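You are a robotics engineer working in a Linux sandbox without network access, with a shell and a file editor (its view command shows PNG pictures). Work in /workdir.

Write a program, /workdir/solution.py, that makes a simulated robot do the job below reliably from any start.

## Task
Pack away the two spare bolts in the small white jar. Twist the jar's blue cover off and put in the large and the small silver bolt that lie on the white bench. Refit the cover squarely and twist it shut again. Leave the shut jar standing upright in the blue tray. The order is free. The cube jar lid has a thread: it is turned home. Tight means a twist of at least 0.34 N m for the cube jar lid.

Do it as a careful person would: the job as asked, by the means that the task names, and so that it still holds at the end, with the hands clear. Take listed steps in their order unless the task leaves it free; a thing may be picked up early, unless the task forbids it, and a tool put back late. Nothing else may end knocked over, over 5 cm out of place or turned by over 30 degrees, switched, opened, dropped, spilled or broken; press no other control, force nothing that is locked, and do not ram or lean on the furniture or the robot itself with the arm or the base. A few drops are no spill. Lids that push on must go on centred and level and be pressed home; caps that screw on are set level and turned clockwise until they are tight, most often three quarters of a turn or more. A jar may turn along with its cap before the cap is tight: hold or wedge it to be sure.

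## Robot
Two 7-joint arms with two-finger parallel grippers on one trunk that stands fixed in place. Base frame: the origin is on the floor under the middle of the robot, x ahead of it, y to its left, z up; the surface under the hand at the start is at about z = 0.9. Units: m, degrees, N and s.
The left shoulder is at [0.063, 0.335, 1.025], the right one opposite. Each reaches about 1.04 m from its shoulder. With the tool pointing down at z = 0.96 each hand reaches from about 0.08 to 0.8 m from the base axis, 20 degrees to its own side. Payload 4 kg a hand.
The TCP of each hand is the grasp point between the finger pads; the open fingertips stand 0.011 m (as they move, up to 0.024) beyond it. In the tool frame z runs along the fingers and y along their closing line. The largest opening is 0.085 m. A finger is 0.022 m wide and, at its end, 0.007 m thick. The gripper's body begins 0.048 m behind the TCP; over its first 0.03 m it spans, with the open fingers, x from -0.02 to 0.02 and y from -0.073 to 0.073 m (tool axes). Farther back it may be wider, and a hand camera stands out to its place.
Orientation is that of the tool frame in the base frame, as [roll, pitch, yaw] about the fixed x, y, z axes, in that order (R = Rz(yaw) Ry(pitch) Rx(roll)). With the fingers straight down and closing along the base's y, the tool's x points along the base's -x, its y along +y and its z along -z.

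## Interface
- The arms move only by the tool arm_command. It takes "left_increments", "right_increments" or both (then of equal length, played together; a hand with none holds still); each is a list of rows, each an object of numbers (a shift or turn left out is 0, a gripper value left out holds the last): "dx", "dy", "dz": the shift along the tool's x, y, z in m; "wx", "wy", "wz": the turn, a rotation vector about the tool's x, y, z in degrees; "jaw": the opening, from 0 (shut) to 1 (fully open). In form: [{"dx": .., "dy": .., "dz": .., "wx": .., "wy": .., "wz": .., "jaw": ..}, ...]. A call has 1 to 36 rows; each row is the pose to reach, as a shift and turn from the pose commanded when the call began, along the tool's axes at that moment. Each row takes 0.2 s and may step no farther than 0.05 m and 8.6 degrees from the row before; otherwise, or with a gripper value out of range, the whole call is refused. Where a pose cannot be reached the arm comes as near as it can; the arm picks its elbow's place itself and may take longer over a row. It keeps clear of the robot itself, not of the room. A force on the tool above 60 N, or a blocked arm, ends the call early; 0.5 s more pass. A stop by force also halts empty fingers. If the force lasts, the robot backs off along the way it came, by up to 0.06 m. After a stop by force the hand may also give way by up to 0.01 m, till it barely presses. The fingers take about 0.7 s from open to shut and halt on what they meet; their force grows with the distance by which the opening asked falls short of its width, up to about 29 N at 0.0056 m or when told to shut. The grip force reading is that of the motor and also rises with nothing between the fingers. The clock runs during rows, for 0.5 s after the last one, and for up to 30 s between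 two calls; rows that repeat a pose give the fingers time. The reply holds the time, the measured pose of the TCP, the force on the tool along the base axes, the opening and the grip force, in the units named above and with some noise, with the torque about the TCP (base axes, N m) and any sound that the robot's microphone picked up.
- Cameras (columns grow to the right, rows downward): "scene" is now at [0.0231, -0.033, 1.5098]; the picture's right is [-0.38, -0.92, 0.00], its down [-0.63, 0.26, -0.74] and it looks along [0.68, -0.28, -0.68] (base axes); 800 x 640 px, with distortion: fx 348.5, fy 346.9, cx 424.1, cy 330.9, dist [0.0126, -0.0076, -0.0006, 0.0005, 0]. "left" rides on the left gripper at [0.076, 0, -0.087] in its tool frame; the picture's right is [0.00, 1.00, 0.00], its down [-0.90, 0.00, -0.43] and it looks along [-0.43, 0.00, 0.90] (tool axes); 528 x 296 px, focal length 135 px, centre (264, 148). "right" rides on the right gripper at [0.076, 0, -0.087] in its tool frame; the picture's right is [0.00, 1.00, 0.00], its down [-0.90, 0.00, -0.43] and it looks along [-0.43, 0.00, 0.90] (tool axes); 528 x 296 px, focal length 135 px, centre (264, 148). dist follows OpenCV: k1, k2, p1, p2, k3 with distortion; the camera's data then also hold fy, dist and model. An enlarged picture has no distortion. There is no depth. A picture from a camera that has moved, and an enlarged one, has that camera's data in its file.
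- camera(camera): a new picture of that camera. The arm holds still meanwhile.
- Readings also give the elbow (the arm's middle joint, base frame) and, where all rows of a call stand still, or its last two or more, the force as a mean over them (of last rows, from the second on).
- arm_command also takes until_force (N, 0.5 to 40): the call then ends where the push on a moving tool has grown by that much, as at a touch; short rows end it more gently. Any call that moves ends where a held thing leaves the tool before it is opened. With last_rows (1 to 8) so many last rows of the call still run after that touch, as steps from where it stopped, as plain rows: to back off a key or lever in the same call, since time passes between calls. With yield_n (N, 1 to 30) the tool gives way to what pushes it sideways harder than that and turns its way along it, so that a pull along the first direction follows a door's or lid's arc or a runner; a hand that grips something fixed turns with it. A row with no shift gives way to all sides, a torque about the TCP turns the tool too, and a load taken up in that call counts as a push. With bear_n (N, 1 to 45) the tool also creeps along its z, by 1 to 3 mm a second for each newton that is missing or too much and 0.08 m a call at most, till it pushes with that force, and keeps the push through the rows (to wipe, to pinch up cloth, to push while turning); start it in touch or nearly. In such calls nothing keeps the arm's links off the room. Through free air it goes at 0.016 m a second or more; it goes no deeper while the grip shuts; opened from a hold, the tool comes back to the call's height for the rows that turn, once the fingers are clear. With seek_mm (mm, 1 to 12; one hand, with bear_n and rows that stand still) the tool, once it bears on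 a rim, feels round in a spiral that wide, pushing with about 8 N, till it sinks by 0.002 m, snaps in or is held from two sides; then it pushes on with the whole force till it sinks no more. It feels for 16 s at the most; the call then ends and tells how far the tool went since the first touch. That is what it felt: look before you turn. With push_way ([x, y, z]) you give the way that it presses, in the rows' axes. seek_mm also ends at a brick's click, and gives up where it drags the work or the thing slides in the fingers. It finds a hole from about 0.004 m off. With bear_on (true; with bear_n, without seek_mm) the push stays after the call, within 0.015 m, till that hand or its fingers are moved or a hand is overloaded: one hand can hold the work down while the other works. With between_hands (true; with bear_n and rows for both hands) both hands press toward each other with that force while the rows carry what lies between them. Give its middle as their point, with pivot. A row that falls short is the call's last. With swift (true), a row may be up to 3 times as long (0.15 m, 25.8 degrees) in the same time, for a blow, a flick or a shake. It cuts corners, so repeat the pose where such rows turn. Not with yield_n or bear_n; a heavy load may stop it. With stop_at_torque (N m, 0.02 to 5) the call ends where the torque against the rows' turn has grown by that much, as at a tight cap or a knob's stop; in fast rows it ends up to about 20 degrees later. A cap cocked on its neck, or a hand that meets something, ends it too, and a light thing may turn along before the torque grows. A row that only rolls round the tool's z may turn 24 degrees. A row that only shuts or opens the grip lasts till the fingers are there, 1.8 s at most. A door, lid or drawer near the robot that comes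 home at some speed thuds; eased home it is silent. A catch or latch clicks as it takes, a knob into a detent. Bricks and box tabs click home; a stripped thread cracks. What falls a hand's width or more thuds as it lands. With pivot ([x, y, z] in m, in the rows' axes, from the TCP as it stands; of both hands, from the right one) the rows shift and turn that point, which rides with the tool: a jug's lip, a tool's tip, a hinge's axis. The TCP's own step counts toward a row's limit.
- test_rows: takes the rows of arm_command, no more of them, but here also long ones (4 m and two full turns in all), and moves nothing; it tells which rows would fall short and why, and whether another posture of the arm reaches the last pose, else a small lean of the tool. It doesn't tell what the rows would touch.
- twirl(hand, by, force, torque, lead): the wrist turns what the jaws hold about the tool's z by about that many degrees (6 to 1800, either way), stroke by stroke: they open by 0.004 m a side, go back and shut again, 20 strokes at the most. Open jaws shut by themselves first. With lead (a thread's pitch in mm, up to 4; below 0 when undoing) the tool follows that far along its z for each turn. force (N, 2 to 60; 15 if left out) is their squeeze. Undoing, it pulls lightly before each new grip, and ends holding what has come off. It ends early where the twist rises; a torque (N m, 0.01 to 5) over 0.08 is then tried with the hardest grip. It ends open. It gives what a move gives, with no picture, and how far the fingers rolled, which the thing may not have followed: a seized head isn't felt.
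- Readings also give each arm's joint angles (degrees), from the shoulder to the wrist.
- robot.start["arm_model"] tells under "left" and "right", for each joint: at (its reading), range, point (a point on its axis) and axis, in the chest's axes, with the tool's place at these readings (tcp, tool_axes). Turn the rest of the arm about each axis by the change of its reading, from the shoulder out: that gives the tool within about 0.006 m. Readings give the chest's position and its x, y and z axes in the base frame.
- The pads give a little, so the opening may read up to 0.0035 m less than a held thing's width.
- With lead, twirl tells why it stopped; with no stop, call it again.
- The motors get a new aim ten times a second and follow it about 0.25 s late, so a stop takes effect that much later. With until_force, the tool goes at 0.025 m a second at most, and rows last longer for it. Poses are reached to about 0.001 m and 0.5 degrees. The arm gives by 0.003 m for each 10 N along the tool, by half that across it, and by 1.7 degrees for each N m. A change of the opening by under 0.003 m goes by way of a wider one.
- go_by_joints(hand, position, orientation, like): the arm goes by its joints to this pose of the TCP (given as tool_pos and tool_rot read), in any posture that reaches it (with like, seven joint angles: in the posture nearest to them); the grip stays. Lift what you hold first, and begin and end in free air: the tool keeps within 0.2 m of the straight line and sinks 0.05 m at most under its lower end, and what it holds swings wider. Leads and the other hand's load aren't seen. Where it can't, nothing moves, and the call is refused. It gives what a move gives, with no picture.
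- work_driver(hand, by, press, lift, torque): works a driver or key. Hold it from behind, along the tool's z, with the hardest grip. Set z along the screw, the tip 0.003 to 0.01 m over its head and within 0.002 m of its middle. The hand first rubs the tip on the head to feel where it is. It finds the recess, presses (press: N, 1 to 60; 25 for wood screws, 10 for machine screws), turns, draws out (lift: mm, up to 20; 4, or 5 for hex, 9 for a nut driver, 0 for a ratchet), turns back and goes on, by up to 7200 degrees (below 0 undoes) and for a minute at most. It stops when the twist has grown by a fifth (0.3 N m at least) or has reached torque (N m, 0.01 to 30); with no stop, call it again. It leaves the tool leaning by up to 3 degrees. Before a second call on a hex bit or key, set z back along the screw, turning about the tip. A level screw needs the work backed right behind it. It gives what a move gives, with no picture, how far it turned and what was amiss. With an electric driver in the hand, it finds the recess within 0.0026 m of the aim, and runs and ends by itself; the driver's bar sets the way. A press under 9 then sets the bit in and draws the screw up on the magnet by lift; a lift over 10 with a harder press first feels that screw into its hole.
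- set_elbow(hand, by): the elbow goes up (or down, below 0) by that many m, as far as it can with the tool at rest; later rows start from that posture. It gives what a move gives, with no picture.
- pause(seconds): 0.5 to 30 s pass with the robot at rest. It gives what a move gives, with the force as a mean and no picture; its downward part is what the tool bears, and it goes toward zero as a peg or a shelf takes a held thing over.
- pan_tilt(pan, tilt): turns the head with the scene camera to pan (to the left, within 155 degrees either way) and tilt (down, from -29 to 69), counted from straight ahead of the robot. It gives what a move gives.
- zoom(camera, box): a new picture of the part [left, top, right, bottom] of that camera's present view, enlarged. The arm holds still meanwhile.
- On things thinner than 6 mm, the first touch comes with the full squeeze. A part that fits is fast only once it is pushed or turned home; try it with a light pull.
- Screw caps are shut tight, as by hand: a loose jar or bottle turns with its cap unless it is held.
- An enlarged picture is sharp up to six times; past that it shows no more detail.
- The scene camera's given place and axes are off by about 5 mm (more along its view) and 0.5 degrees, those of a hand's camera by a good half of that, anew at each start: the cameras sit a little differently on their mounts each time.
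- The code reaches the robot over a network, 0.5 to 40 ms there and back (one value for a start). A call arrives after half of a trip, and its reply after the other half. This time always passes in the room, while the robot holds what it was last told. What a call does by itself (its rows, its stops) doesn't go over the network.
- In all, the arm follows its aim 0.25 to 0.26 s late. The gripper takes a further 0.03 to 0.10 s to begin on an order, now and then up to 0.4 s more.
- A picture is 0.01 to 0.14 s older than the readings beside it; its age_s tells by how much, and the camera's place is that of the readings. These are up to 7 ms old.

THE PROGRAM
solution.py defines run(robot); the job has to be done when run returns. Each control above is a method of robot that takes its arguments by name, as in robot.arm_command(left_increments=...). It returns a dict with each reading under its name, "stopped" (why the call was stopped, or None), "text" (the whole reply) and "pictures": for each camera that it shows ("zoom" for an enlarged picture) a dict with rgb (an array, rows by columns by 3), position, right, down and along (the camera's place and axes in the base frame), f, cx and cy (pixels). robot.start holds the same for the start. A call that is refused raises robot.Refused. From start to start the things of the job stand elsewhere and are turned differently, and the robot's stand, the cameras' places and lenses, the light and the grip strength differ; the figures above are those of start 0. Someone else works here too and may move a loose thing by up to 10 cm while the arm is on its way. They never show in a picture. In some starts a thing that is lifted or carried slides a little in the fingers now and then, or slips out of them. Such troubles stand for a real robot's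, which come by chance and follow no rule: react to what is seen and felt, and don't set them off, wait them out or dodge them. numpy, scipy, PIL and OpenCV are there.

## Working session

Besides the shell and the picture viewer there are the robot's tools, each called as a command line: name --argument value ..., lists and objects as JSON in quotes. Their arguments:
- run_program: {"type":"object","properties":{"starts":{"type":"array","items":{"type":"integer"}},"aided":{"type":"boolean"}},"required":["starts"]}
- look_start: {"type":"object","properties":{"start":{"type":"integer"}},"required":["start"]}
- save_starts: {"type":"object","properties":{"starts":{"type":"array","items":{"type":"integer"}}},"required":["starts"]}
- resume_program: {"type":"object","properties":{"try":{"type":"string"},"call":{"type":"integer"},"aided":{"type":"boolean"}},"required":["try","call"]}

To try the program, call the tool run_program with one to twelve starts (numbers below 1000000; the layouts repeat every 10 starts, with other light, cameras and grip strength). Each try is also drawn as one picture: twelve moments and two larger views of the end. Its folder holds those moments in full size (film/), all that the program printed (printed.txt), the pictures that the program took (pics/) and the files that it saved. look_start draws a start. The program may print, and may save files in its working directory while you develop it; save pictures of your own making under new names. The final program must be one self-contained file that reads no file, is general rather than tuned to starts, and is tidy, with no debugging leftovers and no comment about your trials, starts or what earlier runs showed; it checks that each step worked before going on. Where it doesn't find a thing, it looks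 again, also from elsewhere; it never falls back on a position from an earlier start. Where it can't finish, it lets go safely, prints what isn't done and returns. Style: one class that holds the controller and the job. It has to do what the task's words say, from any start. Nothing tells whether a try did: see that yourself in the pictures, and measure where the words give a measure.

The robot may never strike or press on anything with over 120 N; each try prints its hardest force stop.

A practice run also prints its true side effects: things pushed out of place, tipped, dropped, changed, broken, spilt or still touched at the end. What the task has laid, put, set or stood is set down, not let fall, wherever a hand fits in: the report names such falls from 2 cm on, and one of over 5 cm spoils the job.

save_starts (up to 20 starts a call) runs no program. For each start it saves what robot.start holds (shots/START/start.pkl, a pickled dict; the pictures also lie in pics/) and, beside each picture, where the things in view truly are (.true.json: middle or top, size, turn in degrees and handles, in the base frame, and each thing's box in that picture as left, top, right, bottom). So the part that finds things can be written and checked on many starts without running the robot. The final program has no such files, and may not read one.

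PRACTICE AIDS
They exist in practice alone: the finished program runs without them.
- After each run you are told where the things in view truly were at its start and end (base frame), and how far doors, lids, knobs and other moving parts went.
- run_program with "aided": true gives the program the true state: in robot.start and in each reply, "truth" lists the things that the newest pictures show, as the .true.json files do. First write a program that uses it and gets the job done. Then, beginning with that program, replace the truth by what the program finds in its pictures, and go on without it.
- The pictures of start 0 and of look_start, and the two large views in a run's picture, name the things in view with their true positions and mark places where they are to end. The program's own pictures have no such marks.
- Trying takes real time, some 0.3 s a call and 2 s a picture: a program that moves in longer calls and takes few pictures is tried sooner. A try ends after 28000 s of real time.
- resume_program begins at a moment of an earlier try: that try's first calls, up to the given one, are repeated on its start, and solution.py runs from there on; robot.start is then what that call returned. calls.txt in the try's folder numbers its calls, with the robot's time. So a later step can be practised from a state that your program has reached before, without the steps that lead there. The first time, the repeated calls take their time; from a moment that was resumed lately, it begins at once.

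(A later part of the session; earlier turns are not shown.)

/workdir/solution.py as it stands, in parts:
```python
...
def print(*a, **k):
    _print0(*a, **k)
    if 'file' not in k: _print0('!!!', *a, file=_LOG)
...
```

```bash
cd /workdir; sed -n 380,740p dev/core.py
```

```text
            radius, yaws = LID_RADIUS, [[]]
            model = np.vstack([self.circle(radius), self.circle(radius, -LID_HEIGHT)])
        else:
            radius, yaws = TRAY_HALF, [[0.0], [0.52], [1.05]]
            model = np.array([(x, y, z) for x in (-radius, radius) for y in (-radius, radius)
                              for z in (0, -TRAY_HEIGHT)])
        mask = self.blue(picture['rgb'])
        contours = [c for c in cv2.findContours(mask, cv2.RETR_LIST, cv2.CHAIN_APPROX_NONE)[0] if len(c) > 30]
        seeds = [] if guess is None else [guess[:2]]
        solid = np.zeros_like(mask)
        for contour in contours:
            cv2.fillPoly(solid, [contour], 1)
        for area in (solid, mask):
            depth = cv2.distanceTransform(area, cv2.DIST_L2, 5)
            for _ in range(6):
                _, size, _, (u, v) = cv2.minMaxLoc(depth)
                cv2.circle(depth, (u, v), int(1.3 * size), 0, -1)
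                ray = (picture['along'] + picture['right'] * (u - picture['cx']) / picture['f']
                       + picture['down'] * (v - picture['cy']) / picture['f'])
                point = self.sighted(picture, picture['position'] + ray, top + model[:, 2].mean())
                size *= (point - picture['position']) @ picture['along'] / picture['f']
                if 0.5 < size / radius < 1.6 and all(self.distance(point, seed) > 0.004 for seed in seeds):
                    seeds.append(point[:2])
        fits = [(0.0, None)]
        if contours:
            border = np.vstack(contours)[:, 0].astype(float)
            for seed in seeds:
                fits += [self.fit_outline(picture, mask, border, model, np.r_[seed, top, yaw]) for yaw in yaws]
        slack = max(0.1 * (picture['position'][2] - top), 0.02)
        return max((fit for fit in fits if not fit[0] or abs(fit[1][2] - top) < slack), key=lambda fit: fit[0])

    def find_mouth(self, picture, xy, half, cell):
        """Best match of the open jar's mouth, a dark disc in a pale rim: (score, place)."""
        reach = int(0.035 / cell)
        rgb, seen, places = self.plan_view(picture, np.r_[xy, JAR_TOP], half + 0.035, cell)
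        edges = self.slope(np.log(rgb.mean(2) + 25), 0.8) * seen * (1 - cv2.dilate(self.blue(rgb), None))
        edges /= np.hypot(np.abs(edges), 0.02)
        field = np.dstack([edges.real, edges.imag]).astype('f4')
        steps = np.arange(-reach, reach + 1)
        spokes = steps + 1j * steps[:, None]
        matches = []
        for radius in MOUTH_RADIUS + np.array([-0.0007, 0, 0.0007]):
            weight = np.exp(-0.5 * ((np.abs(spokes) - radius / cell) / 0.6) ** 2)
            ring = spokes / np.maximum(np.abs(spokes), 1) * weight / weight.sum()
            scores = cv2.matchTemplate(field, np.dstack([ring.real, ring.imag]).astype('f4'), cv2.TM_CCORR)
            _, score, _, (u, v) = cv2.minMaxLoc(scores)
            matches.append((score, places[v + reach, u + reach]))
        return max(matches, key=lambda match: match[0])

    def find_specks(self, picture, xy, half):
        """Grey spots of a bolt's size on the white bench: a list of places."""
        rgb, seen, places = self.plan_view(picture, np.r_[xy, BOLT_AXIS], half, 0.001)
        rgb = cv2.GaussianBlur(rgb, (0, 0), 0.8)
        grey = rgb.mean(2)
        disc = cv2.getStructuringElement(cv2.MORPH_ELLIPSE, (31, 31))
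        bench = 1.0 + cv2.morphologyEx(cv2.medianBlur(np.clip(grey, 0, 255).astype('u1'), 9), cv2.MORPH_CLOSE, disc)
        dark, tint = 1 - grey / bench, np.ptp(rgb, axis=2) / bench
        mask = (((dark > 0.17) | (tint > 0.17)) & (bench > 110) & seen).astype('u1')
        for operation in (cv2.MORPH_CLOSE, cv2.MORPH_OPEN):
            mask = cv2.morphologyEx(mask, operation, np.ones((4, 4), 'u1'))
        count, labels, stats, _ = cv2.connectedComponentsWithStats(mask)
        specks = []
        for label in range(1, count):
            if not 150 < stats[label, cv2.CC_STAT_AREA] < 950:
                continue
            spot = labels == label
            length = max(cv2.minAreaRect(np.argwhere(spot).astype('f4'))[1])
            away = cv2.distanceTransform((~spot).astype('u1'), cv2.DIST_L2, 3)
            around = (away > 3) & (away < 11)
            place, level = places[spot].mean(0), np.median(bench[spot])
            alone = (seen & (grey > 0.8 * level) & (tint < 0.15))[around].mean()
            in_shadow = self.distance(place, self.jar) < 0.09
            if (16 < length < 50 and level > (120 if in_shadow else 148) and alone > 0.6
                    and dark[spot].mean() < 0.46 and np.percentile(tint[spot], 85) < 0.14):
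                specks.append(place)
        return specks

    def bolt_pattern(self, size, axis, sight, cell):
        """Weights for the edges and the shade of a bolt, and for a band round it that should be bare."""
        length, head, head_radius, shank_radius = size
        reach, fine = int(0.026 / cell), 3
        shape = np.zeros((fine * (2 * reach + 1),) * 2, 'u1')
        for section, ends in ((self.circle(head_radius, count=6), (0, head)),
                              (self.circle(shank_radius, count=16), (head, length))):
            corners = np.vstack([section + (0, 0, end - length / 2) for end in ends]) @ axis.T
            flat = corners[:, :2] - np.outer(corners[:, 2], sight[:2] / sight[2])
            cv2.fillConvexPoly(shape, cv2.convexHull(np.round((flat / cell + reach) * fine + 1).astype('i4')), 255)
        shape = cv2.resize(shape, None, fx=1 / fine, fy=1 / fine, interpolation=cv2.INTER_AREA)
        edges = self.slope(shape.astype('f4'), 0.5) ** 2
        edges /= np.abs(edges).sum()
        away = cv2.distanceTransform((shape < 128).astype('u1'), cv2.DIST_L2, 3) * cell
        band = (away > 0.0025) & (away < 0.0065)
        band = band / band.sum()
        weights = np.dstack([edges.real, edges.imag, -0.8 * band, 0.3 * (shape / shape.sum() - band)])
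        return (weights * np.sqrt(length / BOLT_SIZES[0][0])).astype('f4')

    def find_bolt(self, picture, xy, half, azimuths):
        """Best match of a lying bolt: (score, place, azimuth from head to tip, size)."""
        cell, point = 0.0006, np.r_[xy, BOLT_AXIS]
        rgb, seen, places = self.plan_view(picture, point, half + 0.026, cell)
        grey = np.log(rgb.mean(2) + 25)
        edges = (self.slope(grey - cv2.GaussianBlur(grey, (0, 0), 2), 0.8) * seen) ** 2
        edges /= np.abs(edges) + 0.011 ** 2
        matt = cv2.morphologyEx(grey, cv2.MORPH_OPEN, np.ones((7, 7), 'u1'))
        shade = np.minimum(cv2.morphologyEx(matt, cv2.MORPH_BLACKHAT, np.ones((35, 35), 'u1')) / 0.45, 1)
        field = np.dstack([edges.real, edges.imag, np.abs(edges), shade]).astype('f4')
        matches = []
        for size in BOLT_SIZES:
            for azimuth in azimuths:
                axis = Rotation.from_euler('zyz', (90, 90, azimuth), degrees=True).as_matrix()
                pattern = self.bolt_pattern(size, axis, point - picture['position'], cell)
                _, score, _, (u, v) = cv2.minMaxLoc(cv2.matchTemplate(field, pattern, cv2.TM_CCORR))
                matches.append((score, places[v + len(pattern) // 2, u + len(pattern) // 2], azimuth, size))
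        return max(matches, key=lambda match: match[0])

    def shows_hollow(self, picture, pose):
        """Whether a lid seen from above lies upside down, with a dark wall inside its rim."""
        rings = self.project(picture, np.array([self.circle(0.0295), self.circle(0.015)]) + pose).astype('f4')
        wall, middle = np.median(cv2.remap(picture['rgb'], rings, None, cv2.INTER_LINEAR)[..., 2], axis=1)
        return wall < 0.78 * middle

    def metal_in_jar(self, picture):
        """Area that bright metal covers on the dark floor of the open jar."""
        cell = 0.0004
        rgb, _, places = self.plan_view(picture, np.r_[self.jar, BOLT_AXIS], 0.03, cell)
        grey = cv2.GaussianBlur(np.log(rgb.mean(2) + 10), (0, 0), 1.2)
        inside = self.distance(places, self.jar) < 0.0235
        disc = cv2.getStructuringElement(cv2.MORPH_ELLIPSE, (41, 41))
        floor = cv2.dilate(cv2.erode(np.where(inside, grey, grey.max()), disc) * inside, disc)
        bright = ((grey - floor > 0.3) & inside).astype('u1')
        return cv2.morphologyEx(bright, cv2.MORPH_OPEN, np.ones((5, 5), 'u1')).sum() * cell ** 2

    # ------------------------------------------------------------------ finding things

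    def survey(self):
        """Find the things of the job and the free bench: with the head camera, else from close by."""
        for hand in HANDS:
            self.park(hand)
        if self.scene is None:
            self.call('pan_tilt', pan=0, tilt=52)
        self.scene = self.balanced(self.call('camera', camera='scene')['pictures']['scene'])
        self.scene['position'] = self.scene['position'] + self.camera_error.get('scene', 0)
        views = [(self.look('scene', np.array([0.52, y, BENCH]), 0.26), (0.52, y), 0.3) for y in (0.3, -0.05, -0.4)]
        if not self.read_views(views) and not self.read_views(views + list(self.close_views())):
            raise RuntimeError('the jar, its lid or the tray is not to be seen')
        self.map_clutter()
        self.bolts = []
        if self.packed < 2:
            self.note_bolts(views)

    def close_views(self, first=()):
        """Views (picture, middle, half width) from the hand cameras, station by station over the bench."""
        for station in list(first) + [np.array([x, y]) for y in (0.3, 0.08, -0.14, -0.36) for x in (0.42, 0.6)]:
            hand = self.nearer_hand(station)
            if self.now[hand + '_grip_width'] < 0.08:
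                self.jaws(hand, FULL_JAW)
            yield self.look_down(hand, station, BENCH, 0.14, CLEAR + 0.09), station, 0.16

    def read_views(self, views):
        """Note the jar, the lid and the tray; tell whether all three were seen."""
        def best(kind, top):
            score, pose, picture = max((self.find_blue(view[0], kind, top) + view[:1] for view in views),
                                       key=lambda fit: fit[0])
            return np.r_[self.sighted(picture, pose[:3], top)[:2], pose[3:]] if score > 0.4 else None

        score, jar = 0.0, None
        if self.closure == 'loose':
            score, jar = max((self.find_mouth(*view, 0.001) for view in views), key=lambda match: match[0])
        is_open = score > 0.8
        lid, tray = best('lid', LID_LAID if is_open else LID_SHUT), best('tray', BENCH + TRAY_HEIGHT)
        if lid is None or tray is None:
            return False
        self.jar, self.lid, self.tray = (jar, lid, tray) if is_open else (lid, None, tray)
        return True

    def map_clutter(self):
        """Distance of each bench cell from the bench's edge and from all but the jar and its lid."""
        cell = 0.002
        rgb, seen, places = self.plan_view(self.scene, (0.5, 0.0, BENCH), 0.66, cell)
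        grey = rgb.mean(2)
        plain = (np.abs(self.slope(np.log(grey + 25), 0.7)) < 0.035) & (grey > 110) & (np.ptp(rgb, axis=2) < 35)
        plain = cv2.morphologyEx((plain & seen).astype('u1'), cv2.MORPH_OPEN, np.ones((7, 7), 'u1'))
        labels = cv2.connectedComponents(plain, connectivity=4)[1]
        free = labels == 1 + np.argmax(np.bincount(labels.ravel(), (grey > 170).ravel(), 2)[1:])
        free = cv2.medianBlur(free.astype('u1'), 7) > 0
        for z in np.linspace(BENCH, LID_SHUT, 4):
            free |= self.distance(places, self.sighted(self.scene, np.r_[self.jar, z], BENCH)) < 0.058
        if self.lid is not None:
            free |= self.distance(places, self.lid) < 0.06
        self.clutter = (places[0, 0], cell, cv2.distanceTransform(free.astype('u1'), cv2.DIST_L2, 5) * cell)

    def note_bolts(self, views):
        """Add the spots that look like a bolt to the list, the likeliest first."""
        matches = [self.find_bolt(view[0], speck, 0.014, np.arange(0, 360, 15.0))
                   for view in views for speck in self.find_specks(*view)]
        for score, place, _, _ in sorted(matches, key=lambda match: -match[0]):
            reachable = self.distance(place, SHOULDER[self.nearer_hand(place)]) < 0.78
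            known = any(self.distance(place, other) < 0.02 for other in self.bolts + self.not_bolts)
            if score > 0.86 * BOLT_MATCH and reachable and not known and self.distance(place, self.jar) > JAR_RADIUS:
                self.bolts.append(place)

    def look_down(self, hand, xy, level, radius, z=CLEAR, azimuth=None):
        """Picture of a place from straight above."""
        if azimuth is None:
            azimuth = self.approach(hand, xy) if hand in self.load else self.bearing(hand, xy)
        self.hover(hand, xy[:2] - CAMERA_OUT * self.heading(azimuth), azimuth, z)
        return self.look(hand, np.r_[xy[:2], level], radius)

    def search_bolts(self, wanted):
        """Look from close by till so many bolts are known, first where the head camera is blind."""
        if len(self.bolts) >= wanted:
            return
        for view in self.close_views([self.sighted(self.scene, np.r_[self.jar, JAR_TOP], BENCH)[:2],
                                      self.tray[:2] + (0.05, 0)]):
            self.note_bolts([view])
            if len(self.bolts) >= wanted:
                return

    def calibrate(self):
        """Correct all three cameras, with the shut jar as the mark."""
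        seen = self.jar
        for hand in HANDS:
            if hand not in self.camera_error:
                self.calibrate_hand(hand)
        plausible = self.distance(self.jar, seen) < 0.03
        self.camera_error['scene'] = np.r_[(self.jar - seen) * plausible, 0]

    def calibrate_hand(self, hand):
        """Find how a hand camera sits on its mount from two opposite views of the shut jar; a third checks it."""
        first = self.measure(hand, 'lid', self.jar, LID_SHUT)
        self.jar, first_frame = first[:2], self.pose(hand)[1]
        frames, places = [], []
        for turn in (60, -60):
            azimuth = self.bearing(hand, self.jar) + turn
            self.hover(hand, self.jar - 0.04 * self.heading(azimuth), azimuth)
            score, pose = self.find_blue(self.look(hand, np.r_[self.jar, LID_SHUT], 0.05), 'lid', LID_SHUT)
            if score < 0.6:
                raise RuntimeError('the jar is no longer where it was seen')
            frames.append(self.pose(hand)[1])
            places.append(pose)
        matrix = np.vstack([(frames[0] - frames[1])[:2], frames[0][2], frames[1][2]])
        misfit = np.r_[(places[1] - places[0])[:2], LID_SHUT - places[0][2], LID_SHUT - places[1][2]]
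        error = np.linalg.lstsq(matrix, misfit, rcond=None)[0]
        self.jar = (places[0] + frames[0] @ error)[:2]
        if self.distance(first + first_frame @ error, self.jar) > 0.0025:
            raise RuntimeError('the views of the jar disagree')
        self.camera_error[hand] = error

    def measure(self, hand, kind, xy, top, azimuth=None, z=CLEAR):
        """Pose of the lid, the tray or the jar's mouth from close above; from higher up if it has moved."""
        radius = 0.085 if kind == 'tray' else 0.055
        for wide in (False, False, True, False, False):
            span = 0.16 if wide else radius
            picture = self.look_down(hand, xy, top, span, z + 0.14 * wide, azimuth)
            if kind == 'mouth':
                score, pose = self.find_mouth(picture, xy[:2], span - 0.025, 0.001 if wide else 0.0004)
                score -= 0.2
            else:
                score, pose = self.find_blue(picture, kind, top, xy)
            if score > 0.5:
                centred, xy = self.distance(pose, xy) < 0.02, pose
                if centred and not wide:
                    return pose
        raise RuntimeError(f'the {"jar" if kind == "mouth" else kind} is no longer where it was seen')

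    def look_into_jar(self, hand):
        """Measure where the open jar stands; tell whether a new bolt shows on its floor."""
        self.jar = self.measure(hand, 'mouth', self.jar, JAR_TOP)
        before, self.metal = self.metal, self.metal_in_jar(self.picture)
        return bool(self.metal > before + 55e-6)

    def lid_in_hand(self):
        """Where the camera sees the top of the lid that the right hand holds, in the tool frame."""
        tcp, axes = self.pose('right')
        guess = tcp + LID_GRIP * axes[:, 2]
        score, pose = self.find_blue(self.look('right', guess, 0.048), 'lid', guess[2], guess)
        if score < 0.45:
            raise RuntimeError('the lid is not square in the fingers')
        return axes.T @ (pose - tcp)

    # ------------------------------------------------------------------ choosing places

    def room(self, places):
        """Distance from places to the nearest bolt, clutter or edge of the bench."""
        corner, cell, distances = self.clutter
        cells = np.clip(np.round((places - corner) / cell).astype(int), 0, len(distances) - 1)
        gaps = [self.distance(places, bolt) - 0.018 for bolt in self.bolts]
        return np.min([distances[cells[..., 1], cells[..., 0]]] + gaps, 0)

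    def tray_gap(self, places):
        """Distance from places to the tray's outer wall, below zero within it."""
        turn = Rotation.from_rotvec([0, 0, self.tray[2]]).as_matrix()[:2, :2]
        return np.abs((places - self.tray[:2]) @ turn).max(-1) - TRAY_HALF

    @staticmethod
    def bench_places():
        return np.mgrid[0.3:0.72:0.01, -0.5:0.4:0.01].reshape(2, -1).T

    def work_margin(self, places):
        """By how much places leave both hands the reach and the room to work on a jar there."""
        margins = [EASY_REACH - self.distance(places, SHOULDER[hand]) for hand in HANDS]
        margins += [places[..., 0] - 0.42, self.tray_gap(places) - 0.06]
        margins += [self.distance(places, bolt) - 0.09 for bolt in self.bolts]
        margins += [self.room(places + (0, y)) - 0.06 for y in (0.0, 0.045, 0.09, 0.135)]
        return np.min(margins, 0)

    def lid_place(self, hand):
        """A free place near the jar, out of the way of the holding hand and of the bolts."""
        places = self.bench_places()
        taken = [(self.jar + (0, y), gap) for y, gap in ((0, 0.105), (0.07, 0.13), (0.14, 0.13))]
        taken += [(other, 0.09) for other in self.bolts + [self.lid] * (self.lid is not None)]
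        margins = [self.distance(places, place) - gap for place, gap in taken] + [self.room(places) - 0.05]
        margins += [EASY_REACH - 0.02 - self.distance(places, SHOULDER[user]) for user in (hand, 'right')]
        way = np.linspace(self.jar, places, 6)
        cost = self.distance(places, self.jar) + np.maximum(places[:, 0] - self.jar[0], 0)
        cost -= 2 * np.minimum(self.room(way[1:]).min(0), 0.085) + 20 * np.minimum(np.min(margins, 0), 0)
        return places[np.argmin(cost)]

    def approach(self, hand, xy):
        """Azimuth for a look at a place that keeps what the hand carries over free bench."""
        bearing = self.bearing(hand, xy)
        return max(bearing + np.arange(-90, 91, 15), key=lambda angle:
                   min(self.room(xy[:2] - 0.1 * self.heading(angle)), 0.06) - 1e-4 * abs(angle - bearing))

    def finger_room(self, xy, azimuth, opening):
        """Gap that the open hand leaves to the other things when it comes down at a place."""
        across = np.outer((-1, 1), self.heading(azimuth + 90))
        tips, knuckles = xy + across * (opening / 2 + 0.004), xy + across * (opening / 2 + 0.025)
        gaps = [np.abs(self.tray_gap(tips)) - 0.012,
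                self.distance(np.vstack([tips, knuckles]), self.jar) - JAR_RADIUS - 0.021]
        others = [(bolt, 0.016) for bolt in self.bolts] + [(self.lid, LID_RADIUS)] * (self.lid is not None)
        gaps += [self.distance(tips, place) - radius - 0.012 for place, radius in others
                 if self.distance(place, xy) > 0.02]
        return min(gap.min() for gap in gaps)

    def lid_azimuth(self, hand, xy, wanted):
        """The azimuth nearest to the wanted one that leaves the fingers room round a lid."""
        return max(self.bearing(hand, xy) + np.arange(-90, 91, 15), key=lambda angle:
                   min(self.finger_room(xy, angle, FULL_JAW), 0.02) - 1e-5 * abs(angle - wanted))

    # ------------------------------------------------------------------ the jar

    def lift_jar(self, hand, azimuth, clearance):
        """Take the jar from above and raise it; return the TCP's height at the grip."""
        is_open = self.lid is not None
        self.jar = self.measure(hand, 'mouth' if is_open else 'lid', self.jar, JAR_TOP if is_open else LID_SHUT,
                                azimuth)[:2]
        self.jaws(hand, FULL_JAW)
        self.hover(hand, self.jar, azimuth, JAR_TOP + 0.035)
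        height = JAR_TOP - 0.004
        if self.lower(hand, height, axes=self.downward(hand, np.r_[self.jar, height], azimuth)):
            raise RuntimeError('the fingers met something on the way down to the jar')
        self.take(hand, 'jar' if is_open else 'lid')
        self.rise(hand, height + clearance)
        return height

    def stand_jar(self, hand, xy, height):
        """Carry the jar to a place and set it down there; tell whether it met the level it should."""
        point, axes = self.load[hand][1]
        self.move(hand, np.r_[xy, self.aim[hand][0][2]], axes, step=0.025)
        touch = self.lower(hand, height, beyond=0.014)
```

```bash
cd /workdir; sed -n 740,1100p dev/core.py
```

```text
        touch = self.lower(hand, height, beyond=0.014)
        if touch is None or touch > height + 0.014:
            self.rise(hand, CLEAR)
            return False
        self.jar = np.array(xy)
        self.jaws(hand, FULL_JAW)
        self.rise(hand, CLEAR)
        return True

    def make_room(self):
        """Move the jar if the hands cannot work on it where it stands; tell whether it was moved."""
        places = self.bench_places()
        if self.lid is not None:
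            places = places[self.distance(places, self.lid) > 0.1]
        margins = self.work_margin(places)
        if self.work_margin(self.jar) >= min(0.0, margins.max()) - (0.02 if self.closure == 'loose' else 0.007):
            return False
        target = places[np.argmin(self.distance(places, self.jar) - 20 * np.minimum(margins - 0.015, 0))]
        hand = self.nearer_hand(self.jar, target)
        over_tray = self.tray_gap(np.linspace(self.jar, target, 20)).min() < JAR_RADIUS + 0.015
        height = self.lift_jar(hand, self.bearing(hand, self.jar), OVER_TRAY if over_tray else 0.025)
        if not self.stand_jar(hand, target, height):
            raise RuntimeError('the place for the jar was not free')
        return True

    def clamp(self):
        """Take hold of the jar's body with the left hand, from the side."""
        axes = self.tool_axes(-90, 18)
        self.jaws('left', FULL_JAW)
        self.swing('left', np.r_[self.jar + (0, 0.18), BENCH + 0.18], axes, HOLDING)
        self.clamping = True
        self.move('left', np.r_[self.jar + (0, 0.09), BENCH + 0.085], axes)
        for y, z in ((0.06, 0.055), (0.004, 0.035)):
            if self.move('left', np.r_[self.jar + (0, y), BENCH + z], axes, step=0.005, until_force=4.0):
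                raise RuntimeError('the holding hand met something on its way to the jar')
        self.grip('left', 'jar')

    def unclamp(self):
        self.jaws('left', FULL_JAW)
        point = self.aim['left'][0]
        self.move('left', point + (0, 0.06, 0.022), step=0.02)
        self.move('left', point + (0, 0.21, 0.16))
        self.clamping = False
        self.park('left')

    # ------------------------------------------------------------------ the lid

    def stroke_ends(self):
        """Azimuths between which the right hand turns clear of the left one and of its wrist's stop."""
        return max(-122.0, self.bearing('right', self.jar) - 165), -45.0

    def regrip_lid(self, azimuth, top):
        self.jaws('right', 2 * LID_RADIUS + 0.01)
        self.move('right', np.r_[self.jar, top + LID_GRIP], self.tool_axes(azimuth))
        self.grip('right', 'lid')

    def turn_lid(self, azimuth, pace, **guard):
        """Turn the held lid about the jar's axis; return the angle turned and whether it was stopped."""
        before, point = self.azimuth('right'), self.aim['right'][0]
        spin = Rotation.from_rotvec([0, 0, azimuth - before], degrees=True)
        pivot = np.r_[self.jar, 0]
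        stopped = self.move('right', pivot + spin.apply(point - pivot), self.tool_axes(azimuth), turn=pace, **guard)
        return abs(self.azimuth('right') - before), stopped

    def undo_lid(self):
        """Hold the jar and turn its lid, stroke by stroke, till it lifts off."""
        first, last = self.stroke_ends()
        self.jaws('right', FULL_JAW)
        self.hover('right', self.jar, first, JAR_TOP + 0.035)
        if self.lower('right', LID_SHUT + LID_GRIP):
            raise RuntimeError('the fingers met something on the way down to the lid')
        self.grip('right', 'lid')
        self.clamp()
        if self.closure == 'loose':     # a lid that has dropped onto the neck must be run in before it runs out
            self.regrip_lid(last, LID_SEATED)
            self.turn_lid(first, 4.0, stop_at_torque=SNUG_TORQUE, bear_n=5.0)
        self.closure = 'loose'
        turned = 0.0
        while True:
            angle, stopped = self.turn_lid(last, 6.0, stop_at_torque=1.8)
            turned += angle
            top = LID_SHUT + min(turned, THREAD_TURN) * THREAD_PITCH / 360
            if stopped or abs(self.now['right_torque'][2]) > 0.5 or turned > 3 * THREAD_TURN:
                raise RuntimeError('the lid does not come off')
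            if turned > THREAD_TURN + 10 and not self.move('right', np.r_[self.jar, top + LID_GRIP + 0.014],
                                                           step=0.002, until_force=4.0):
                return
            self.regrip_lid(first, top)

    def lay_lid(self, hand='right'):
        """Lay the held lid on a free part of the bench."""
        place, height = self.lid_place(hand), LID_LAID + LID_GRIP
        azimuth = self.lid_azimuth(hand, place, self.azimuth(hand))
        self.load[hand] = ('lid', (np.r_[place, height], self.tool_axes(azimuth)))
        self.hover(hand, place, azimuth, max(JAR_TOP + 0.035, self.aim[hand][0][2] + 0.01))
        touch = self.lower(hand, height, beyond=0.005)
        if touch is None or touch > height + 0.012:
            raise RuntimeError('the place for the lid was not free')
        self.jaws(hand, FULL_JAW)
        self.lid = place
        self.rise(hand, CLEAR)

    def turn_lid_over(self):
        """Pass the held lid to the left hand, which takes it from its other side and lays it down."""
        place = self.lid_place('left')
        middle, across = np.r_[place, BENCH + 0.19], np.array([0, 1.0, 0])
        gap = (LID_GRIP + LID_HEIGHT / 2) * across
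        giving, taking = (self.tool_axes(azimuth, 0) @ Rotation.from_euler('z', roll, degrees=True).as_matrix()
                          for azimuth, roll in ((90, 15), (-90, -105)))
        self.rise('right', middle[2])
        self.swing('right', middle - gap, giving, FACING)
        self.jaws('left', FULL_JAW)
        self.swing('left', middle + 0.16 * across, taking, FACING)
        self.move('left', middle + 0.05 * across, taking)
        if self.move('left', middle + gap, step=0.005, until_force=4.0):
            raise RuntimeError('the left hand met something on its way to the lid')
        self.grip('left', 'lid')
        self.jaws('right', FULL_JAW)
        self.move('right', middle - 0.16 * across)
        self.park('right')
        self.swing_upright('left', middle, self.bearing('left', place))
        self.lay_lid('left')

    def open_jar(self):
        """Twist the lid off, or pick it off if it only lies on the rim, and lay it on the bench."""
        for _ in range(3):
            pose = self.measure('right', 'lid', self.jar, LID_SHUT, -45.0)
            self.jar = pose[:2]
            if self.closure == 'loose' or not self.make_room():
                break
        if self.closure == 'loose' and pose[2] > LID_SHUT + 0.007:
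            self.take_lid(self.jar, JAR_TOP + LID_HEIGHT)
            self.lay_lid()
        else:
            self.undo_lid()
            self.lay_lid()
            self.unclamp()

    def take_lid(self, xy, top):
        """Grip the loose lid, if it lies top up; return the middle of its top in the tool frame."""
        pose = self.measure('right', 'lid', xy, top)
        place, upside_down = np.r_[pose[:2], top], self.shows_hollow(self.picture, pose)
        self.jaws('right', FULL_JAW)
        self.hover('right', place, self.lid_azimuth('right', place[:2], self.azimuth('right')))
        if self.lower('right', top + LID_GRIP):
            raise RuntimeError('the fingers met something on the way down to the lid')
        self.take('right', 'lid')
        if upside_down:
            self.turn_lid_over()
            raise RuntimeError('the lid lay upside down and had to be turned over')
        tcp, axes = self.pose('right')
        return axes.T @ (place - tcp) * (1, 0, 1)

    def seat_lid(self, azimuth):
        """Fetch the lid and set it squarely on the jar's neck, feeling for it if it meets the rim."""
        gripped = self.take_lid(self.lid, LID_LAID)
        seen = self.lid_in_hand()
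        axes = self.tool_axes(azimuth)
        for _ in range(3):
            before, self.jar = self.jar, self.measure('right', 'mouth', self.jar, JAR_TOP, azimuth)
            if self.distance(self.jar, before) > 0.03 and self.work_margin(self.jar) < -0.02:
                raise RuntimeError('the jar has been moved')
            offset = axes @ (gripped + self.lid_in_hand() - seen)
            self.move('right', np.r_[self.jar - offset[:2], CLEAR], axes)
            seated = LID_SEATED - offset[2]
            touch = self.lower('right', seated, beyond=0.006)
            if touch is not None and 0.0035 < touch - seated < 0.012:
                self.play('right', *self.aim['right'], [1, 1], bear_n=8.0, seek_mm=4.0)
                point = self.pose('right')[0]
                self.jar, touch = (point + offset)[:2], point[2]
                self.rise('right', touch)
            if touch is not None and touch - seated < 0.0035:
                self.load.pop('right')
                self.lid = None
                return
        raise RuntimeError('the lid does not sit on the neck')

    def shut_jar(self):
        """Refit the lid, let it settle level, and turn it home while the jar is held."""
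        last, first = self.stroke_ends()
        self.seat_lid(first)
        self.clamp()
        self.regrip_lid(first, LID_SEATED)
        turned = 0.0
        for _ in range(8):
            angle, stopped = self.turn_lid(last, 4.0, stop_at_torque=SNUG_TORQUE, bear_n=5.0)
            turned += angle
            snug = stopped or abs(self.now['right_torque'][2]) > SNUG_TORQUE
            self.regrip_lid(first, LID_SEATED - min(turned, THREAD_TURN) * THREAD_PITCH / 360)
            if snug:
                break
        if not snug or turned < 0.65 * THREAD_TURN:
            raise RuntimeError('the lid does not run on its thread')
        for azimuth in (first - 35, last):
            if self.turn_lid(azimuth, 1.1, stop_at_torque=TIGHT_TORQUE)[1]:
                break
            if abs(self.now['right_torque'][2]) > TIGHT_TORQUE:
                break
            self.regrip_lid(self.azimuth('right'), LID_SHUT)
        else:
            raise RuntimeError('the lid does not get tight')
        self.closure = 'tight'
        self.jaws('right', FULL_JAW)
        self.rise('right', CLEAR)
        self.unclamp()

    # ------------------------------------------------------------------ the bolts

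    def take_bolt(self, hand):
        """Pick up the first bolt of the list; return how far its middle lies ahead of the TCP."""
        guess = self.bolts[0]
        picture = self.look_down(hand, guess, BOLT_AXIS, 0.055)
        score, place, axis, size = self.find_bolt(picture, guess, 0.03, np.arange(0, 360, 6.0))
        if score < BOLT_MATCH:
            self.not_bolts.append(guess)
            raise RuntimeError('a bolt is no longer where it was seen')
        self.bolts[0] = place
        bearing, opening = self.bearing(hand, place), 0.03
        lengthwise = bearing + self.wrap(axis - bearing, 180)
        azimuth = max(lengthwise + np.array([0, -15, 15, -30, 30]), key=lambda angle:
                      min(self.finger_room(place, angle, opening), 0.006) - 1e-5 * abs(angle - lengthwise))
        self.jaws(hand, opening)
        self.hover(hand, place, azimuth)
        picture = self.look(hand, np.r_[place, BOLT_AXIS], 0.04)
        turns = np.arange(-7.5, 8, 2.5)
        score, place, axis, size = self.find_bolt(picture, place, 0.01, axis + np.r_[turns, turns + 180])
        if score < BOLT_MATCH:
            raise RuntimeError('a bolt is no longer where it was seen')
        ahead = (size[0] / 2 - 0.008) * self.heading(axis)
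        self.hover(hand, place - ahead, azimuth)
        height = BENCH + 0.0234
        touch = self.lower(hand, height, 0.004, self.downward(hand, np.r_[place, height], azimuth))
        if touch is not None and touch > height + 0.004:
            raise RuntimeError('the fingers met something on the way down to a bolt')
        self.rise(hand, (touch or height) + 0.0015)
        self.take(hand, 'bolt')
        self.bolts.pop(0)
        return ahead @ self.heading(azimuth)

    def pack_bolt(self):
        """Take a bolt, lower it into the jar as far as the hand fits, and let it go there."""
        if self.distance(self.bolts[0], self.jar) < 0.06:
            self.make_room()
        hand = self.nearer_hand(self.bolts[0])
        ahead = self.take_bolt(hand)
        self.look_into_jar(hand)
        aimed, azimuth = self.jar, self.azimuth(hand)
        self.hover(hand, self.jar - 0.4 * ahead * self.heading(azimuth), azimuth)
        touch = self.lower(hand, JAR_TOP - 0.015)
        if touch is not None and touch > JAR_TOP - 0.005:
            raise RuntimeError('the fingers met the rim of the jar')
        if touch is not None:
            self.rise(hand, touch + 0.002)
        self.jaws(hand, self.now[hand + '_grip_width'] + 0.006)
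        self.rise(hand, CLEAR)
        self.jaws(hand, 0.0)
        if self.holds(hand, 'bolt'):
            raise RuntimeError('the bolt stayed in the fingers')
        if not self.look_into_jar(hand) and self.distance(self.jar, aimed) > 0.005:
            raise RuntimeError('the bolt missed the jar')
        self.packed += 1

    def pack_bolts(self):
        """Pack what bolts can be found; a lost one is sought on the bench, in the jar, and by lid and jar."""
        while self.packed < 2 and self.vain_searches < 2:
            self.search_bolts(1)
            if self.bolts:
                self.pack_bolt()
            elif self.look_into_jar(self.nearer_hand(self.jar)):
                self.packed += 1
            else:
                self.vain_searches += 1
                self.not_bolts = []
                if self.vain_searches < 2:
                    self.take_lid(self.lid, LID_LAID)
                    self.lay_lid()
                    self.bolts = [self.jar]
                    self.make_room()
                    self.survey()
        self.bolts = []

    # ------------------------------------------------------------------ the job

    def stand_in_tray(self):
        """Set the shut jar down in the middle of the tray, clear the hands and look at it."""
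        hand = self.nearer_hand(self.jar, self.tray[:2])
        azimuth = self.approach(hand, self.tray)
        height = self.lift_jar(hand, azimuth, OVER_TRAY)
        for _ in range(3):
            pose = self.measure(hand, 'tray', self.tray, BENCH + TRAY_HEIGHT, azimuth, height + OVER_TRAY)
            self.tray = pose[[0, 1, 3]]
            if self.stand_jar(hand, self.tray[:2], height + TRAY_FLOOR):
                break
        else:
            raise RuntimeError('the jar does not go into the tray')
        self.survey()
        if self.tray_gap(self.jar) > -0.015:
            raise RuntimeError('the jar does not stand in the tray')
        self.in_tray = True

    def advance(self):
        """Survey the bench and do what is left of the job."""
        self.survey()
        if 'scene' not in self.camera_error:
            self.calibrate()
            self.survey()
        if self.closure == 'as found':
            self.search_bolts(2)
        if self.closure != 'tight':
            if self.lid is None:
                self.open_jar()
            self.pack_bolts()
            self.make_room()
            self.shut_jar()
        self.stand_in_tray()

    def work(self):
        """Go on till the job is done, or the troubles are too many or one keeps coming back."""
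        troubles, failures = Counter(), (RuntimeError, ValueError, cv2.error, self.robot.Refused)
        while not self.in_tray and sum(troubles.values()) < 12 and max(troubles.values(), default=0) < 5:
            try:
                self.advance()
            except failures as trouble:
                print('Looking again:', trouble)
                troubles[str(trouble)] += 1
                try:
                    self.let_go()
                except failures as hitch:
                    print('While letting go:', hitch)
        undone = {f'{2 - self.packed} of the bolts not in the jar': self.packed < 2,
                  'lid not refitted and tight': self.closure != 'tight',
                  'jar not seen standing in the tray': not self.in_tray}
        if any(undone.values()):
            print('Not done:', '; '.join(text for text in undone if undone[text]))
        else:
            print('Done: both bolts are in the jar, its lid is tight and it stands in the blue tray.')


def run(robot):
    JarPacker(robot).work()
```

```bash
cd /workdir; python3 - <<'E'
import ast,re
src=open('dev/core.py').read()
t=ast.parse(src)
names=[n.id for n in ast.walk(t) if isinstance(n,ast.Name) and isinstance(n.ctx,ast.Load)]
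attrs=[n.attr for n in ast.walk(t) if isinstance(n,ast.Attribute) and isinstance(n.ctx,ast.Load)]
for n in t.body:
    if isinstance(n,ast.Assign):
        for x in ast.walk(n.targets[0]):
            if isinstance(x,ast.Name) and x.id not in names: print('unused const',x.id)
    if isinstance(n,(ast.Import,ast.ImportFrom)):
        for a in n.names:
            if (a.asname or a.name) not in names: print('unused import',a.name)
    if isinstance(n,ast.ClassDef):
        for f in n.body:
            if isinstance(f,ast.FunctionDef):
                if f.name not in attrs and f.name!='__init__': print('unused method',f.name)
                st={x.id for x in ast.walk(f) if isinstance(x,ast.Name) and isinstance(x.ctx,ast.Store)}
                ld={x.id for x in ast.walk(f) if isinstance(x,ast.Name) and isinstance(x.ctx,ast.Load)}
                ar={a.arg for a in f.args.args}
                u=(st|ar)-ld-{'_','self'}
                if u: print('unused local',f.name,u)
st={n.attr for n in ast.walk(t) if isinstance(n,ast.Attribute) and isinstance(n.ctx,ast.Store)}
print('attrs never read',st-set(attrs))
print(max(map(len,src.splitlines())), re.findall(r'open\(|truth|pickle|import os',src))
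E
cp dev/core.py dev/core_v4.py; cp dev/core.py solution.py; md5sum solution.py; ls
```

```text
unused local stand_jar {'point'}
attrs never read set()
117 []
90eec882b825511ba829e2c6307602af  solution.py
dev
pics
runs
shots
solution.py
start0
```

```bash
cd /workdir; sed -i 's/        point, axes = self.load\[hand\]\[1\]/        _, axes = self.load[hand][1]/' dev/core.py; diff dev/core.py dev/core_v4.py; cp dev/core.py solution.py; python3 -c "import solution"; rm -rf __pycache__; md5sum solution.py
```

```text
738c738
<         _, axes = self.load[hand][1]
---
>         point, axes = self.load[hand][1]
bd4021620e7c5324784c46995cd62207  solution.py
```

run_program --starts '[200,201,202,203,204,205,206,207,208,209,213,216]'

```text
start 200: the program ran to its end; ended at 385 s after 194 calls; force stops 0; side effects: none; picture: runs/024_start200/film.png
truly, at the start (base frame, m): cube jar middle [0.47, 0.1, 0.938], turned -90.0 degrees; large bolt middle [0.536, 0.107, 0.907], turned 171.0 degrees; small bolt middle [0.397, -0.138, 0.905], turned -38.0 degrees; blue tray top [0.515, -0.309, 0.902], turned -18.0 degrees; cube jar lid middle [0.47, 0.1, 0.971], turned -90.0 degrees; blue tray middle [0.515, -0.309, 0.916], turned -18.0 degrees; red cube middle [0.7, -0.125, 0.915], turned -89.0 degrees; green cube middle [0.7, -0.172, 0.915], turned -100.0 degrees; yellow cube middle [0.7, -0.078, 0.915], turned -102.0 degrees; usb stick middle [0.676, 0.015, 0.904], turned -70.0 degrees; fibreboard offcut middle [0.653, 0.113, 0.903], turned -125.0 degrees
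truly, at the end (base frame, m): cube jar middle [0.516, -0.308, 0.94], turned -92.0 degrees; blue tray top [0.515, -0.309, 0.902], turned -18.0 degrees; cube jar lid middle [0.516, -0.308, 0.974], turned -106.0 degrees; marker pen middle [0.65, 0.39, 0.909], turned -78.0 degrees; belt conveyor middle [0.735, -0.702, 0.941], turned -92.0 degrees; blue tray middle [0.515, -0.309, 0.916], turned -18.0 degrees
Done: both bolts are in the jar, its lid is tight and it stands in the blue tray.

start 201: the program ran to its end; ended at 354 s after 178 calls; force stops 0; side effects: none; picture: runs/024_start201/film.png
truly, at the start (base frame, m): cube jar middle [0.52, 0.05, 0.938], turned -90.0 degrees; large bolt middle [0.408, 0.275, 0.907], turned 26.0 degrees; small bolt middle [0.381, 0.07, 0.905], turned -40.0 degrees; blue tray top [0.615, -0.194, 0.902], turned 60.0 degrees; cube jar lid middle [0.52, 0.05, 0.971], turned -90.0 degrees; blue tray middle [0.615, -0.194, 0.916], turned 60.0 degrees; marker pen middle [0.7, 0.34, 0.909], turned -78.0 degrees
truly, at the end (base frame, m): cube jar middle [0.616, -0.194, 0.94], turned -92.0 degrees; large bolt middle [0.624, -0.183, 0.913], turned -28.0 degrees; small bolt middle [0.611, -0.201, 0.911], turned -36.0 degrees; blue tray top [0.615, -0.194, 0.902], turned 60.0 degrees
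Done: both bolts are in the jar, its lid is tight and it stands in the blue tray.

start 202: the program ran to its end; ended at 403 s after 197 calls; force stops 0; side effects: none; picture: runs/024_start202/film.png
truly, at the start (base frame, m): cube jar middle [0.57, 0.1, 0.938], turned -90.0 degrees; large bolt middle [0.675, 0.259, 0.907], turned -98.0 degrees; small bolt middle [0.439, 0.016, 0.905], turned 166.0 degrees; blue tray top [0.638, -0.332, 0.902], turned 25.0 degrees; cube jar lid middle [0.57, 0.1, 0.971], turned -90.0 degrees; blue tray middle [0.638, -0.332, 0.916], turned 25.0 degrees
truly, at the end (base frame, m): cube jar middle [0.637, -0.331, 0.94], turned -92.0 degrees; blue tray top [0.638, -0.332, 0.902], turned 25.0 degrees; cube jar lid middle [0.637, -0.331, 0.974], turned -161.0 degrees
Done: both bolts are in the jar, its lid is tight and it stands in the blue tray.

start 203: the program ran to its end; ended at 357 s after 179 calls; force stops 0; side effects: none; picture: runs/024_start203/film.png
truly, at the start (base frame, m): cube jar middle [0.47, 0.05, 0.938], turned -90.0 degrees; large bolt middle [0.46, 0.27, 0.907], turned -168.0 degrees; small bolt middle [0.46, -0.064, 0.905], turned -111.0 degrees; blue tray top [0.369, -0.321, 0.902], turned -5.0 degrees; cube jar lid middle [0.47, 0.05, 0.971], turned -90.0 degrees; blue tray middle [0.369, -0.321, 0.916], turned -5.0 degrees; fibreboard offcut middle [0.653, 0.063, 0.903], turned -125.0 degrees; usb stick middle [0.676, -0.035, 0.904], turned -70.0 degrees; yellow cube middle [0.7, -0.128, 0.915], turned -102.0 degrees; red cube middle [0.7, -0.175, 0.915], turned -89.0 degrees; green cube middle [0.7, -0.222, 0.915], turned -100.0 degrees;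 marker pen middle [0.65, 0.34, 0.909], turned -78.0 degrees
truly, at the end (base frame, m): cube jar middle [0.37, -0.323, 0.94], turned -93.0 degrees; large bolt middle [0.386, -0.334, 0.921], turned -30.0 degrees; blue tray top [0.369, -0.321, 0.902], turned -5.0 degrees; cube jar lid middle [0.37, -0.323, 0.974], turned -116.0 degrees; blue tray middle [0.369, -0.321, 0.916], turned -5.0 degrees; belt conveyor middle [0.735, -0.752, 0.941], turned -92.0 degrees; marker pen middle [0.65, 0.34, 0.909], turned -78.0 degrees
Done: both bolts are in the jar, its lid is tight and it stands in the blue tray.

start 204: the program ran to its end; ended at 356 s after 177 calls; force stops 0; side effects: none; picture: runs/024_start204/film.png
truly, at the start (base frame, m): cube jar middle [0.57, 0.05, 0.938], turned -90.0 degrees; large bolt middle [0.671, 0.213, 0.907], turned 68.0 degrees; small bolt middle [0.642, -0.15, 0.905], turned -65.0 degrees; blue tray top [0.539, -0.1, 0.902], turned -77.0 degrees; cube jar lid middle [0.57, 0.05, 0.971], turned -90.0 degrees; blue tray middle [0.539, -0.1, 0.916], turned -77.0 degrees; marker pen middle [0.75, 0.34, 0.909], turned -78.0 degrees
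truly, at the end (base frame, m): cube jar middle [0.539, -0.1, 0.94], turned -91.0 degrees; blue tray top [0.539, -0.1, 0.902], turned -77.0 degrees
Done: both bolts are in the jar, its lid is tight and it stands in the blue tray.

start 205: the program ran to its end; ended at 339 s after 171 calls; force stops 0; side effects: none; picture: runs/024_start205/film.png
truly, at the start (base frame, m): cube jar middle [0.47, 0.05, 0.938], turned -90.0 degrees; large bolt middle [0.349, -0.007, 0.907], turned -8.0 degrees; small bolt middle [0.508, -0.04, 0.905], turned 133.0 degrees; blue tray top [0.509, -0.191, 0.902], turned -89.0 degrees; cube jar lid middle [0.47, 0.05, 0.971], turned -90.0 degrees; blue tray middle [0.509, -0.191, 0.916], turned -89.0 degrees; fibreboard offcut middle [0.653, 0.063, 0.903], turned -125.0 degrees; usb stick middle [0.676, -0.035, 0.904], turned -70.0 degrees; marker pen middle [0.65, 0.34, 0.909], turned -78.0 degrees
truly, at the end (base frame, m): cube jar middle [0.51, -0.192, 0.94], turned -91.0 degrees; large bolt middle [0.511, -0.194, 0.913], turned -43.0 degrees; blue tray top [0.509, -0.191, 0.902], turned -89.0 degrees; belt conveyor middle [0.735, -0.752, 0.941], turned -92.0 degrees; marker pen middle [0.65, 0.34, 0.909], turned -78.0 degrees
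Done: both bolts are in the jar, its lid is tight and it stands in the blue tray.

start 206: the program ran to its end; ended at 356 s after 177 calls; force stops 0; side effects: none; picture: runs/024_start206/film.png
truly, at the start (base frame, m): cube jar middle [0.57, 0.05, 0.938], turned -90.0 degrees; large bolt middle [0.435, 0.315, 0.907], turned -64.0 degrees; small bolt middle [0.54, -0.169, 0.905], turned -14.0 degrees; blue tray top [0.497, -0.306, 0.902], turned 25.0 degrees; cube jar lid middle [0.57, 0.05, 0.971], turned -90.0 degrees; blue tray middle [0.497, -0.306, 0.916], turned 25.0 degrees
truly, at the end (base frame, m): cube jar middle [0.497, -0.306, 0.94], turned -91.0 degrees; large bolt middle [0.509, -0.311, 0.914], turned -68.0 degrees; blue tray top [0.497, -0.306, 0.902], turned 25.0 degrees; cube jar lid middle [0.497, -0.306, 0.974], turned -59.0 degrees; blue tray middle [0.497, -0.306, 0.916], turned 25.0 degrees
Done: both bolts are in the jar, its lid is tight and it stands in the blue tray.

start 207: the program ran to its end; ended at 370 s after 184 calls; force stops 0; side effects: none; picture: runs/024_start207/film.png
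truly, at the start (base frame, m): cube jar middle [0.52, 0.0, 0.938], turned -90.0 degrees; large bolt middle [0.411, 0.113, 0.907], turned -129.0 degrees; blue tray top [0.599, -0.177, 0.902], turned -31.0 degrees; cube jar lid middle [0.52, 0.0, 0.971], turned -90.0 degrees; blue tray middle [0.599, -0.177, 0.916], turned -31.0 degrees
truly, at the end (base frame, m): cube jar middle [0.598, -0.177, 0.94], turned -91.0 degrees; large bolt middle [0.602, -0.177, 0.913], turned 155.0 degrees; blue tray top [0.599, -0.177, 0.902], turned -31.0 degrees
Done: both bolts are in the jar, its lid is tight and it stands in the blue tray.

start 208: the program ran to its end; ended at 387 s after 192 calls; force stops 0; side effects: none; picture: runs/024_start208/film.png
truly, at the start (base frame, m): cube jar middle [0.47, 0.05, 0.938], turned -90.0 degrees; large bolt middle [0.507, 0.155, 0.907], turned 11.0 degrees; small bolt middle [0.458, 0.123, 0.905], turned 169.0 degrees; blue tray top [0.429, -0.48, 0.902], turned -9.0 degrees; cube jar lid middle [0.47, 0.05, 0.971], turned -90.0 degrees; fibreboard offcut middle [0.653, 0.063, 0.903], turned -125.0 degrees; usb stick middle [0.676, -0.035, 0.904], turned -70.0 degrees; yellow cube middle [0.7, -0.128, 0.915], turned -102.0 degrees; red cube middle [0.7, -0.175, 0.915], turned -89.0 degrees; green cube middle [0.7, -0.222, 0.915], turned -100.0 degrees; blue tray middle [0.429, -0.48, 0.916], turned -9.0 degrees; marker pen middle [0.65, 0.34, 0.909], turned -78.0 degrees
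truly, at the end (base frame, m): cube jar middle [0.431, -0.481, 0.94], turned -95.0 degrees; large bolt middle [0.431, -0.482, 0.913], turned -50.0 degrees; blue tray top [0.429, -0.48, 0.902], turned -9.0 degrees; cube jar lid middle [0.431, -0.481, 0.974], turned -114.0 degrees; blue tray middle [0.429, -0.48, 0.916], turned -9.0 degrees; belt conveyor middle [0.735, -0.752, 0.941], turned -92.0 degrees; marker pen middle [0.65, 0.34, 0.909], turned -78.0 degrees
Done: both bolts are in the jar, its lid is tight and it stands in the blue tray.

start 209: the program ran to its end; ended at 360 s after 179 calls; force stops 0; side effects: none; picture: runs/024_start209/film.png
truly, at the start (base frame, m): cube jar middle [0.52, 0.1, 0.938], turned -90.0 degrees; large bolt middle [0.411, 0.247, 0.907], turned 1.0 degrees; small bolt middle [0.408, -0.054, 0.905], turned 50.0 degrees; blue tray top [0.605, -0.171, 0.902], turned 37.0 degrees; cube jar lid middle [0.52, 0.1, 0.971], turned -90.0 degrees; blue tray middle [0.605, -0.171, 0.916], turned 37.0 degrees; marker pen middle [0.7, 0.39, 0.909], turned -78.0 degrees; fibreboard offcut middle [0.703, 0.113, 0.903], turned -125.0 degrees
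truly, at the end (base frame, m): cube jar middle [0.607, -0.171, 0.94], turned -92.0 degrees; large bolt middle [0.616, -0.169, 0.913], turned -31.0 degrees; small bolt middle [0.61, -0.185, 0.918], turned 14.0 degrees; blue tray top [0.605, -0.171, 0.902], turned 37.0 degrees
Done: both bolts are in the jar, its lid is tight and it stands in the blue tray.

start 213: the program ran to its end; ended at 370 s after 179 calls; force stops 0; side effects: none; picture: runs/024_start213/film.png
truly, at the start (base frame, m): cube jar middle [0.47, 0.05, 0.938], turned -90.0 degrees; large bolt middle [0.46, 0.27, 0.907], turned -168.0 degrees; small bolt middle [0.46, -0.064, 0.905], turned -111.0 degrees; blue tray top [0.369, -0.321, 0.902], turned -5.0 degrees; cube jar lid middle [0.47, 0.05, 0.971], turned -90.0 degrees; blue tray middle [0.369, -0.321, 0.916], turned -5.0 degrees; fibreboard offcut middle [0.653, 0.063, 0.903], turned -125.0 degrees; usb stick middle [0.676, -0.035, 0.904], turned -70.0 degrees; yellow cube middle [0.7, -0.128, 0.915], turned -102.0 degrees; red cube middle [0.7, -0.175, 0.915], turned -89.0 degrees; green cube middle [0.7, -0.222, 0.915], turned -100.0 degrees; marker pen middle [0.65, 0.34, 0.909], turned -78.0 degrees
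truly, at the end (base frame, m): cube jar middle [0.37, -0.322, 0.94], turned -94.0 degrees; large bolt middle [0.367, -0.333, 0.913], turned 143.0 degrees; blue tray top [0.369, -0.321, 0.902], turned -5.0 degrees; cube jar lid middle [0.37, -0.322, 0.974], turned -116.0 degrees; blue tray middle [0.369, -0.321, 0.916], turned -5.0 degrees; belt conveyor middle [0.735, -0.752, 0.941], turned -92.0 degrees; marker pen middle [0.65, 0.34, 0.909], turned -78.0 degrees
Done: both bolts are in the jar, its lid is tight and it stands in the blue tray.

start 216: the program ran to its end; ended at 372 s after 179 calls; force stops 0; side effects: none; picture: runs/024_start216/film.png
truly, at the start (base frame, m): cube jar middle [0.57, 0.05, 0.938], turned -90.0 degrees; large bolt middle [0.435, 0.315, 0.907], turned -64.0 degrees; small bolt middle [0.54, -0.169, 0.905], turned -14.0 degrees; blue tray top [0.497, -0.306, 0.902], turned 25.0 degrees; cube jar lid middle [0.57, 0.05, 0.971], turned -90.0 degrees; blue tray middle [0.497, -0.306, 0.916], turned 25.0 degrees
truly, at the end (base frame, m): cube jar middle [0.498, -0.306, 0.94], turned -90.0 degrees; large bolt middle [0.493, -0.309, 0.913], turned -36.0 degrees; blue tray top [0.497, -0.306, 0.902], turned 25.0 degrees; cube jar lid middle [0.498, -0.306, 0.974], turned -56.0 degrees; blue tray middle [0.497, -0.306, 0.916], turned 25.0 degrees
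Done: both bolts are in the jar, its lid is tight and it stands in the blue tray.
```

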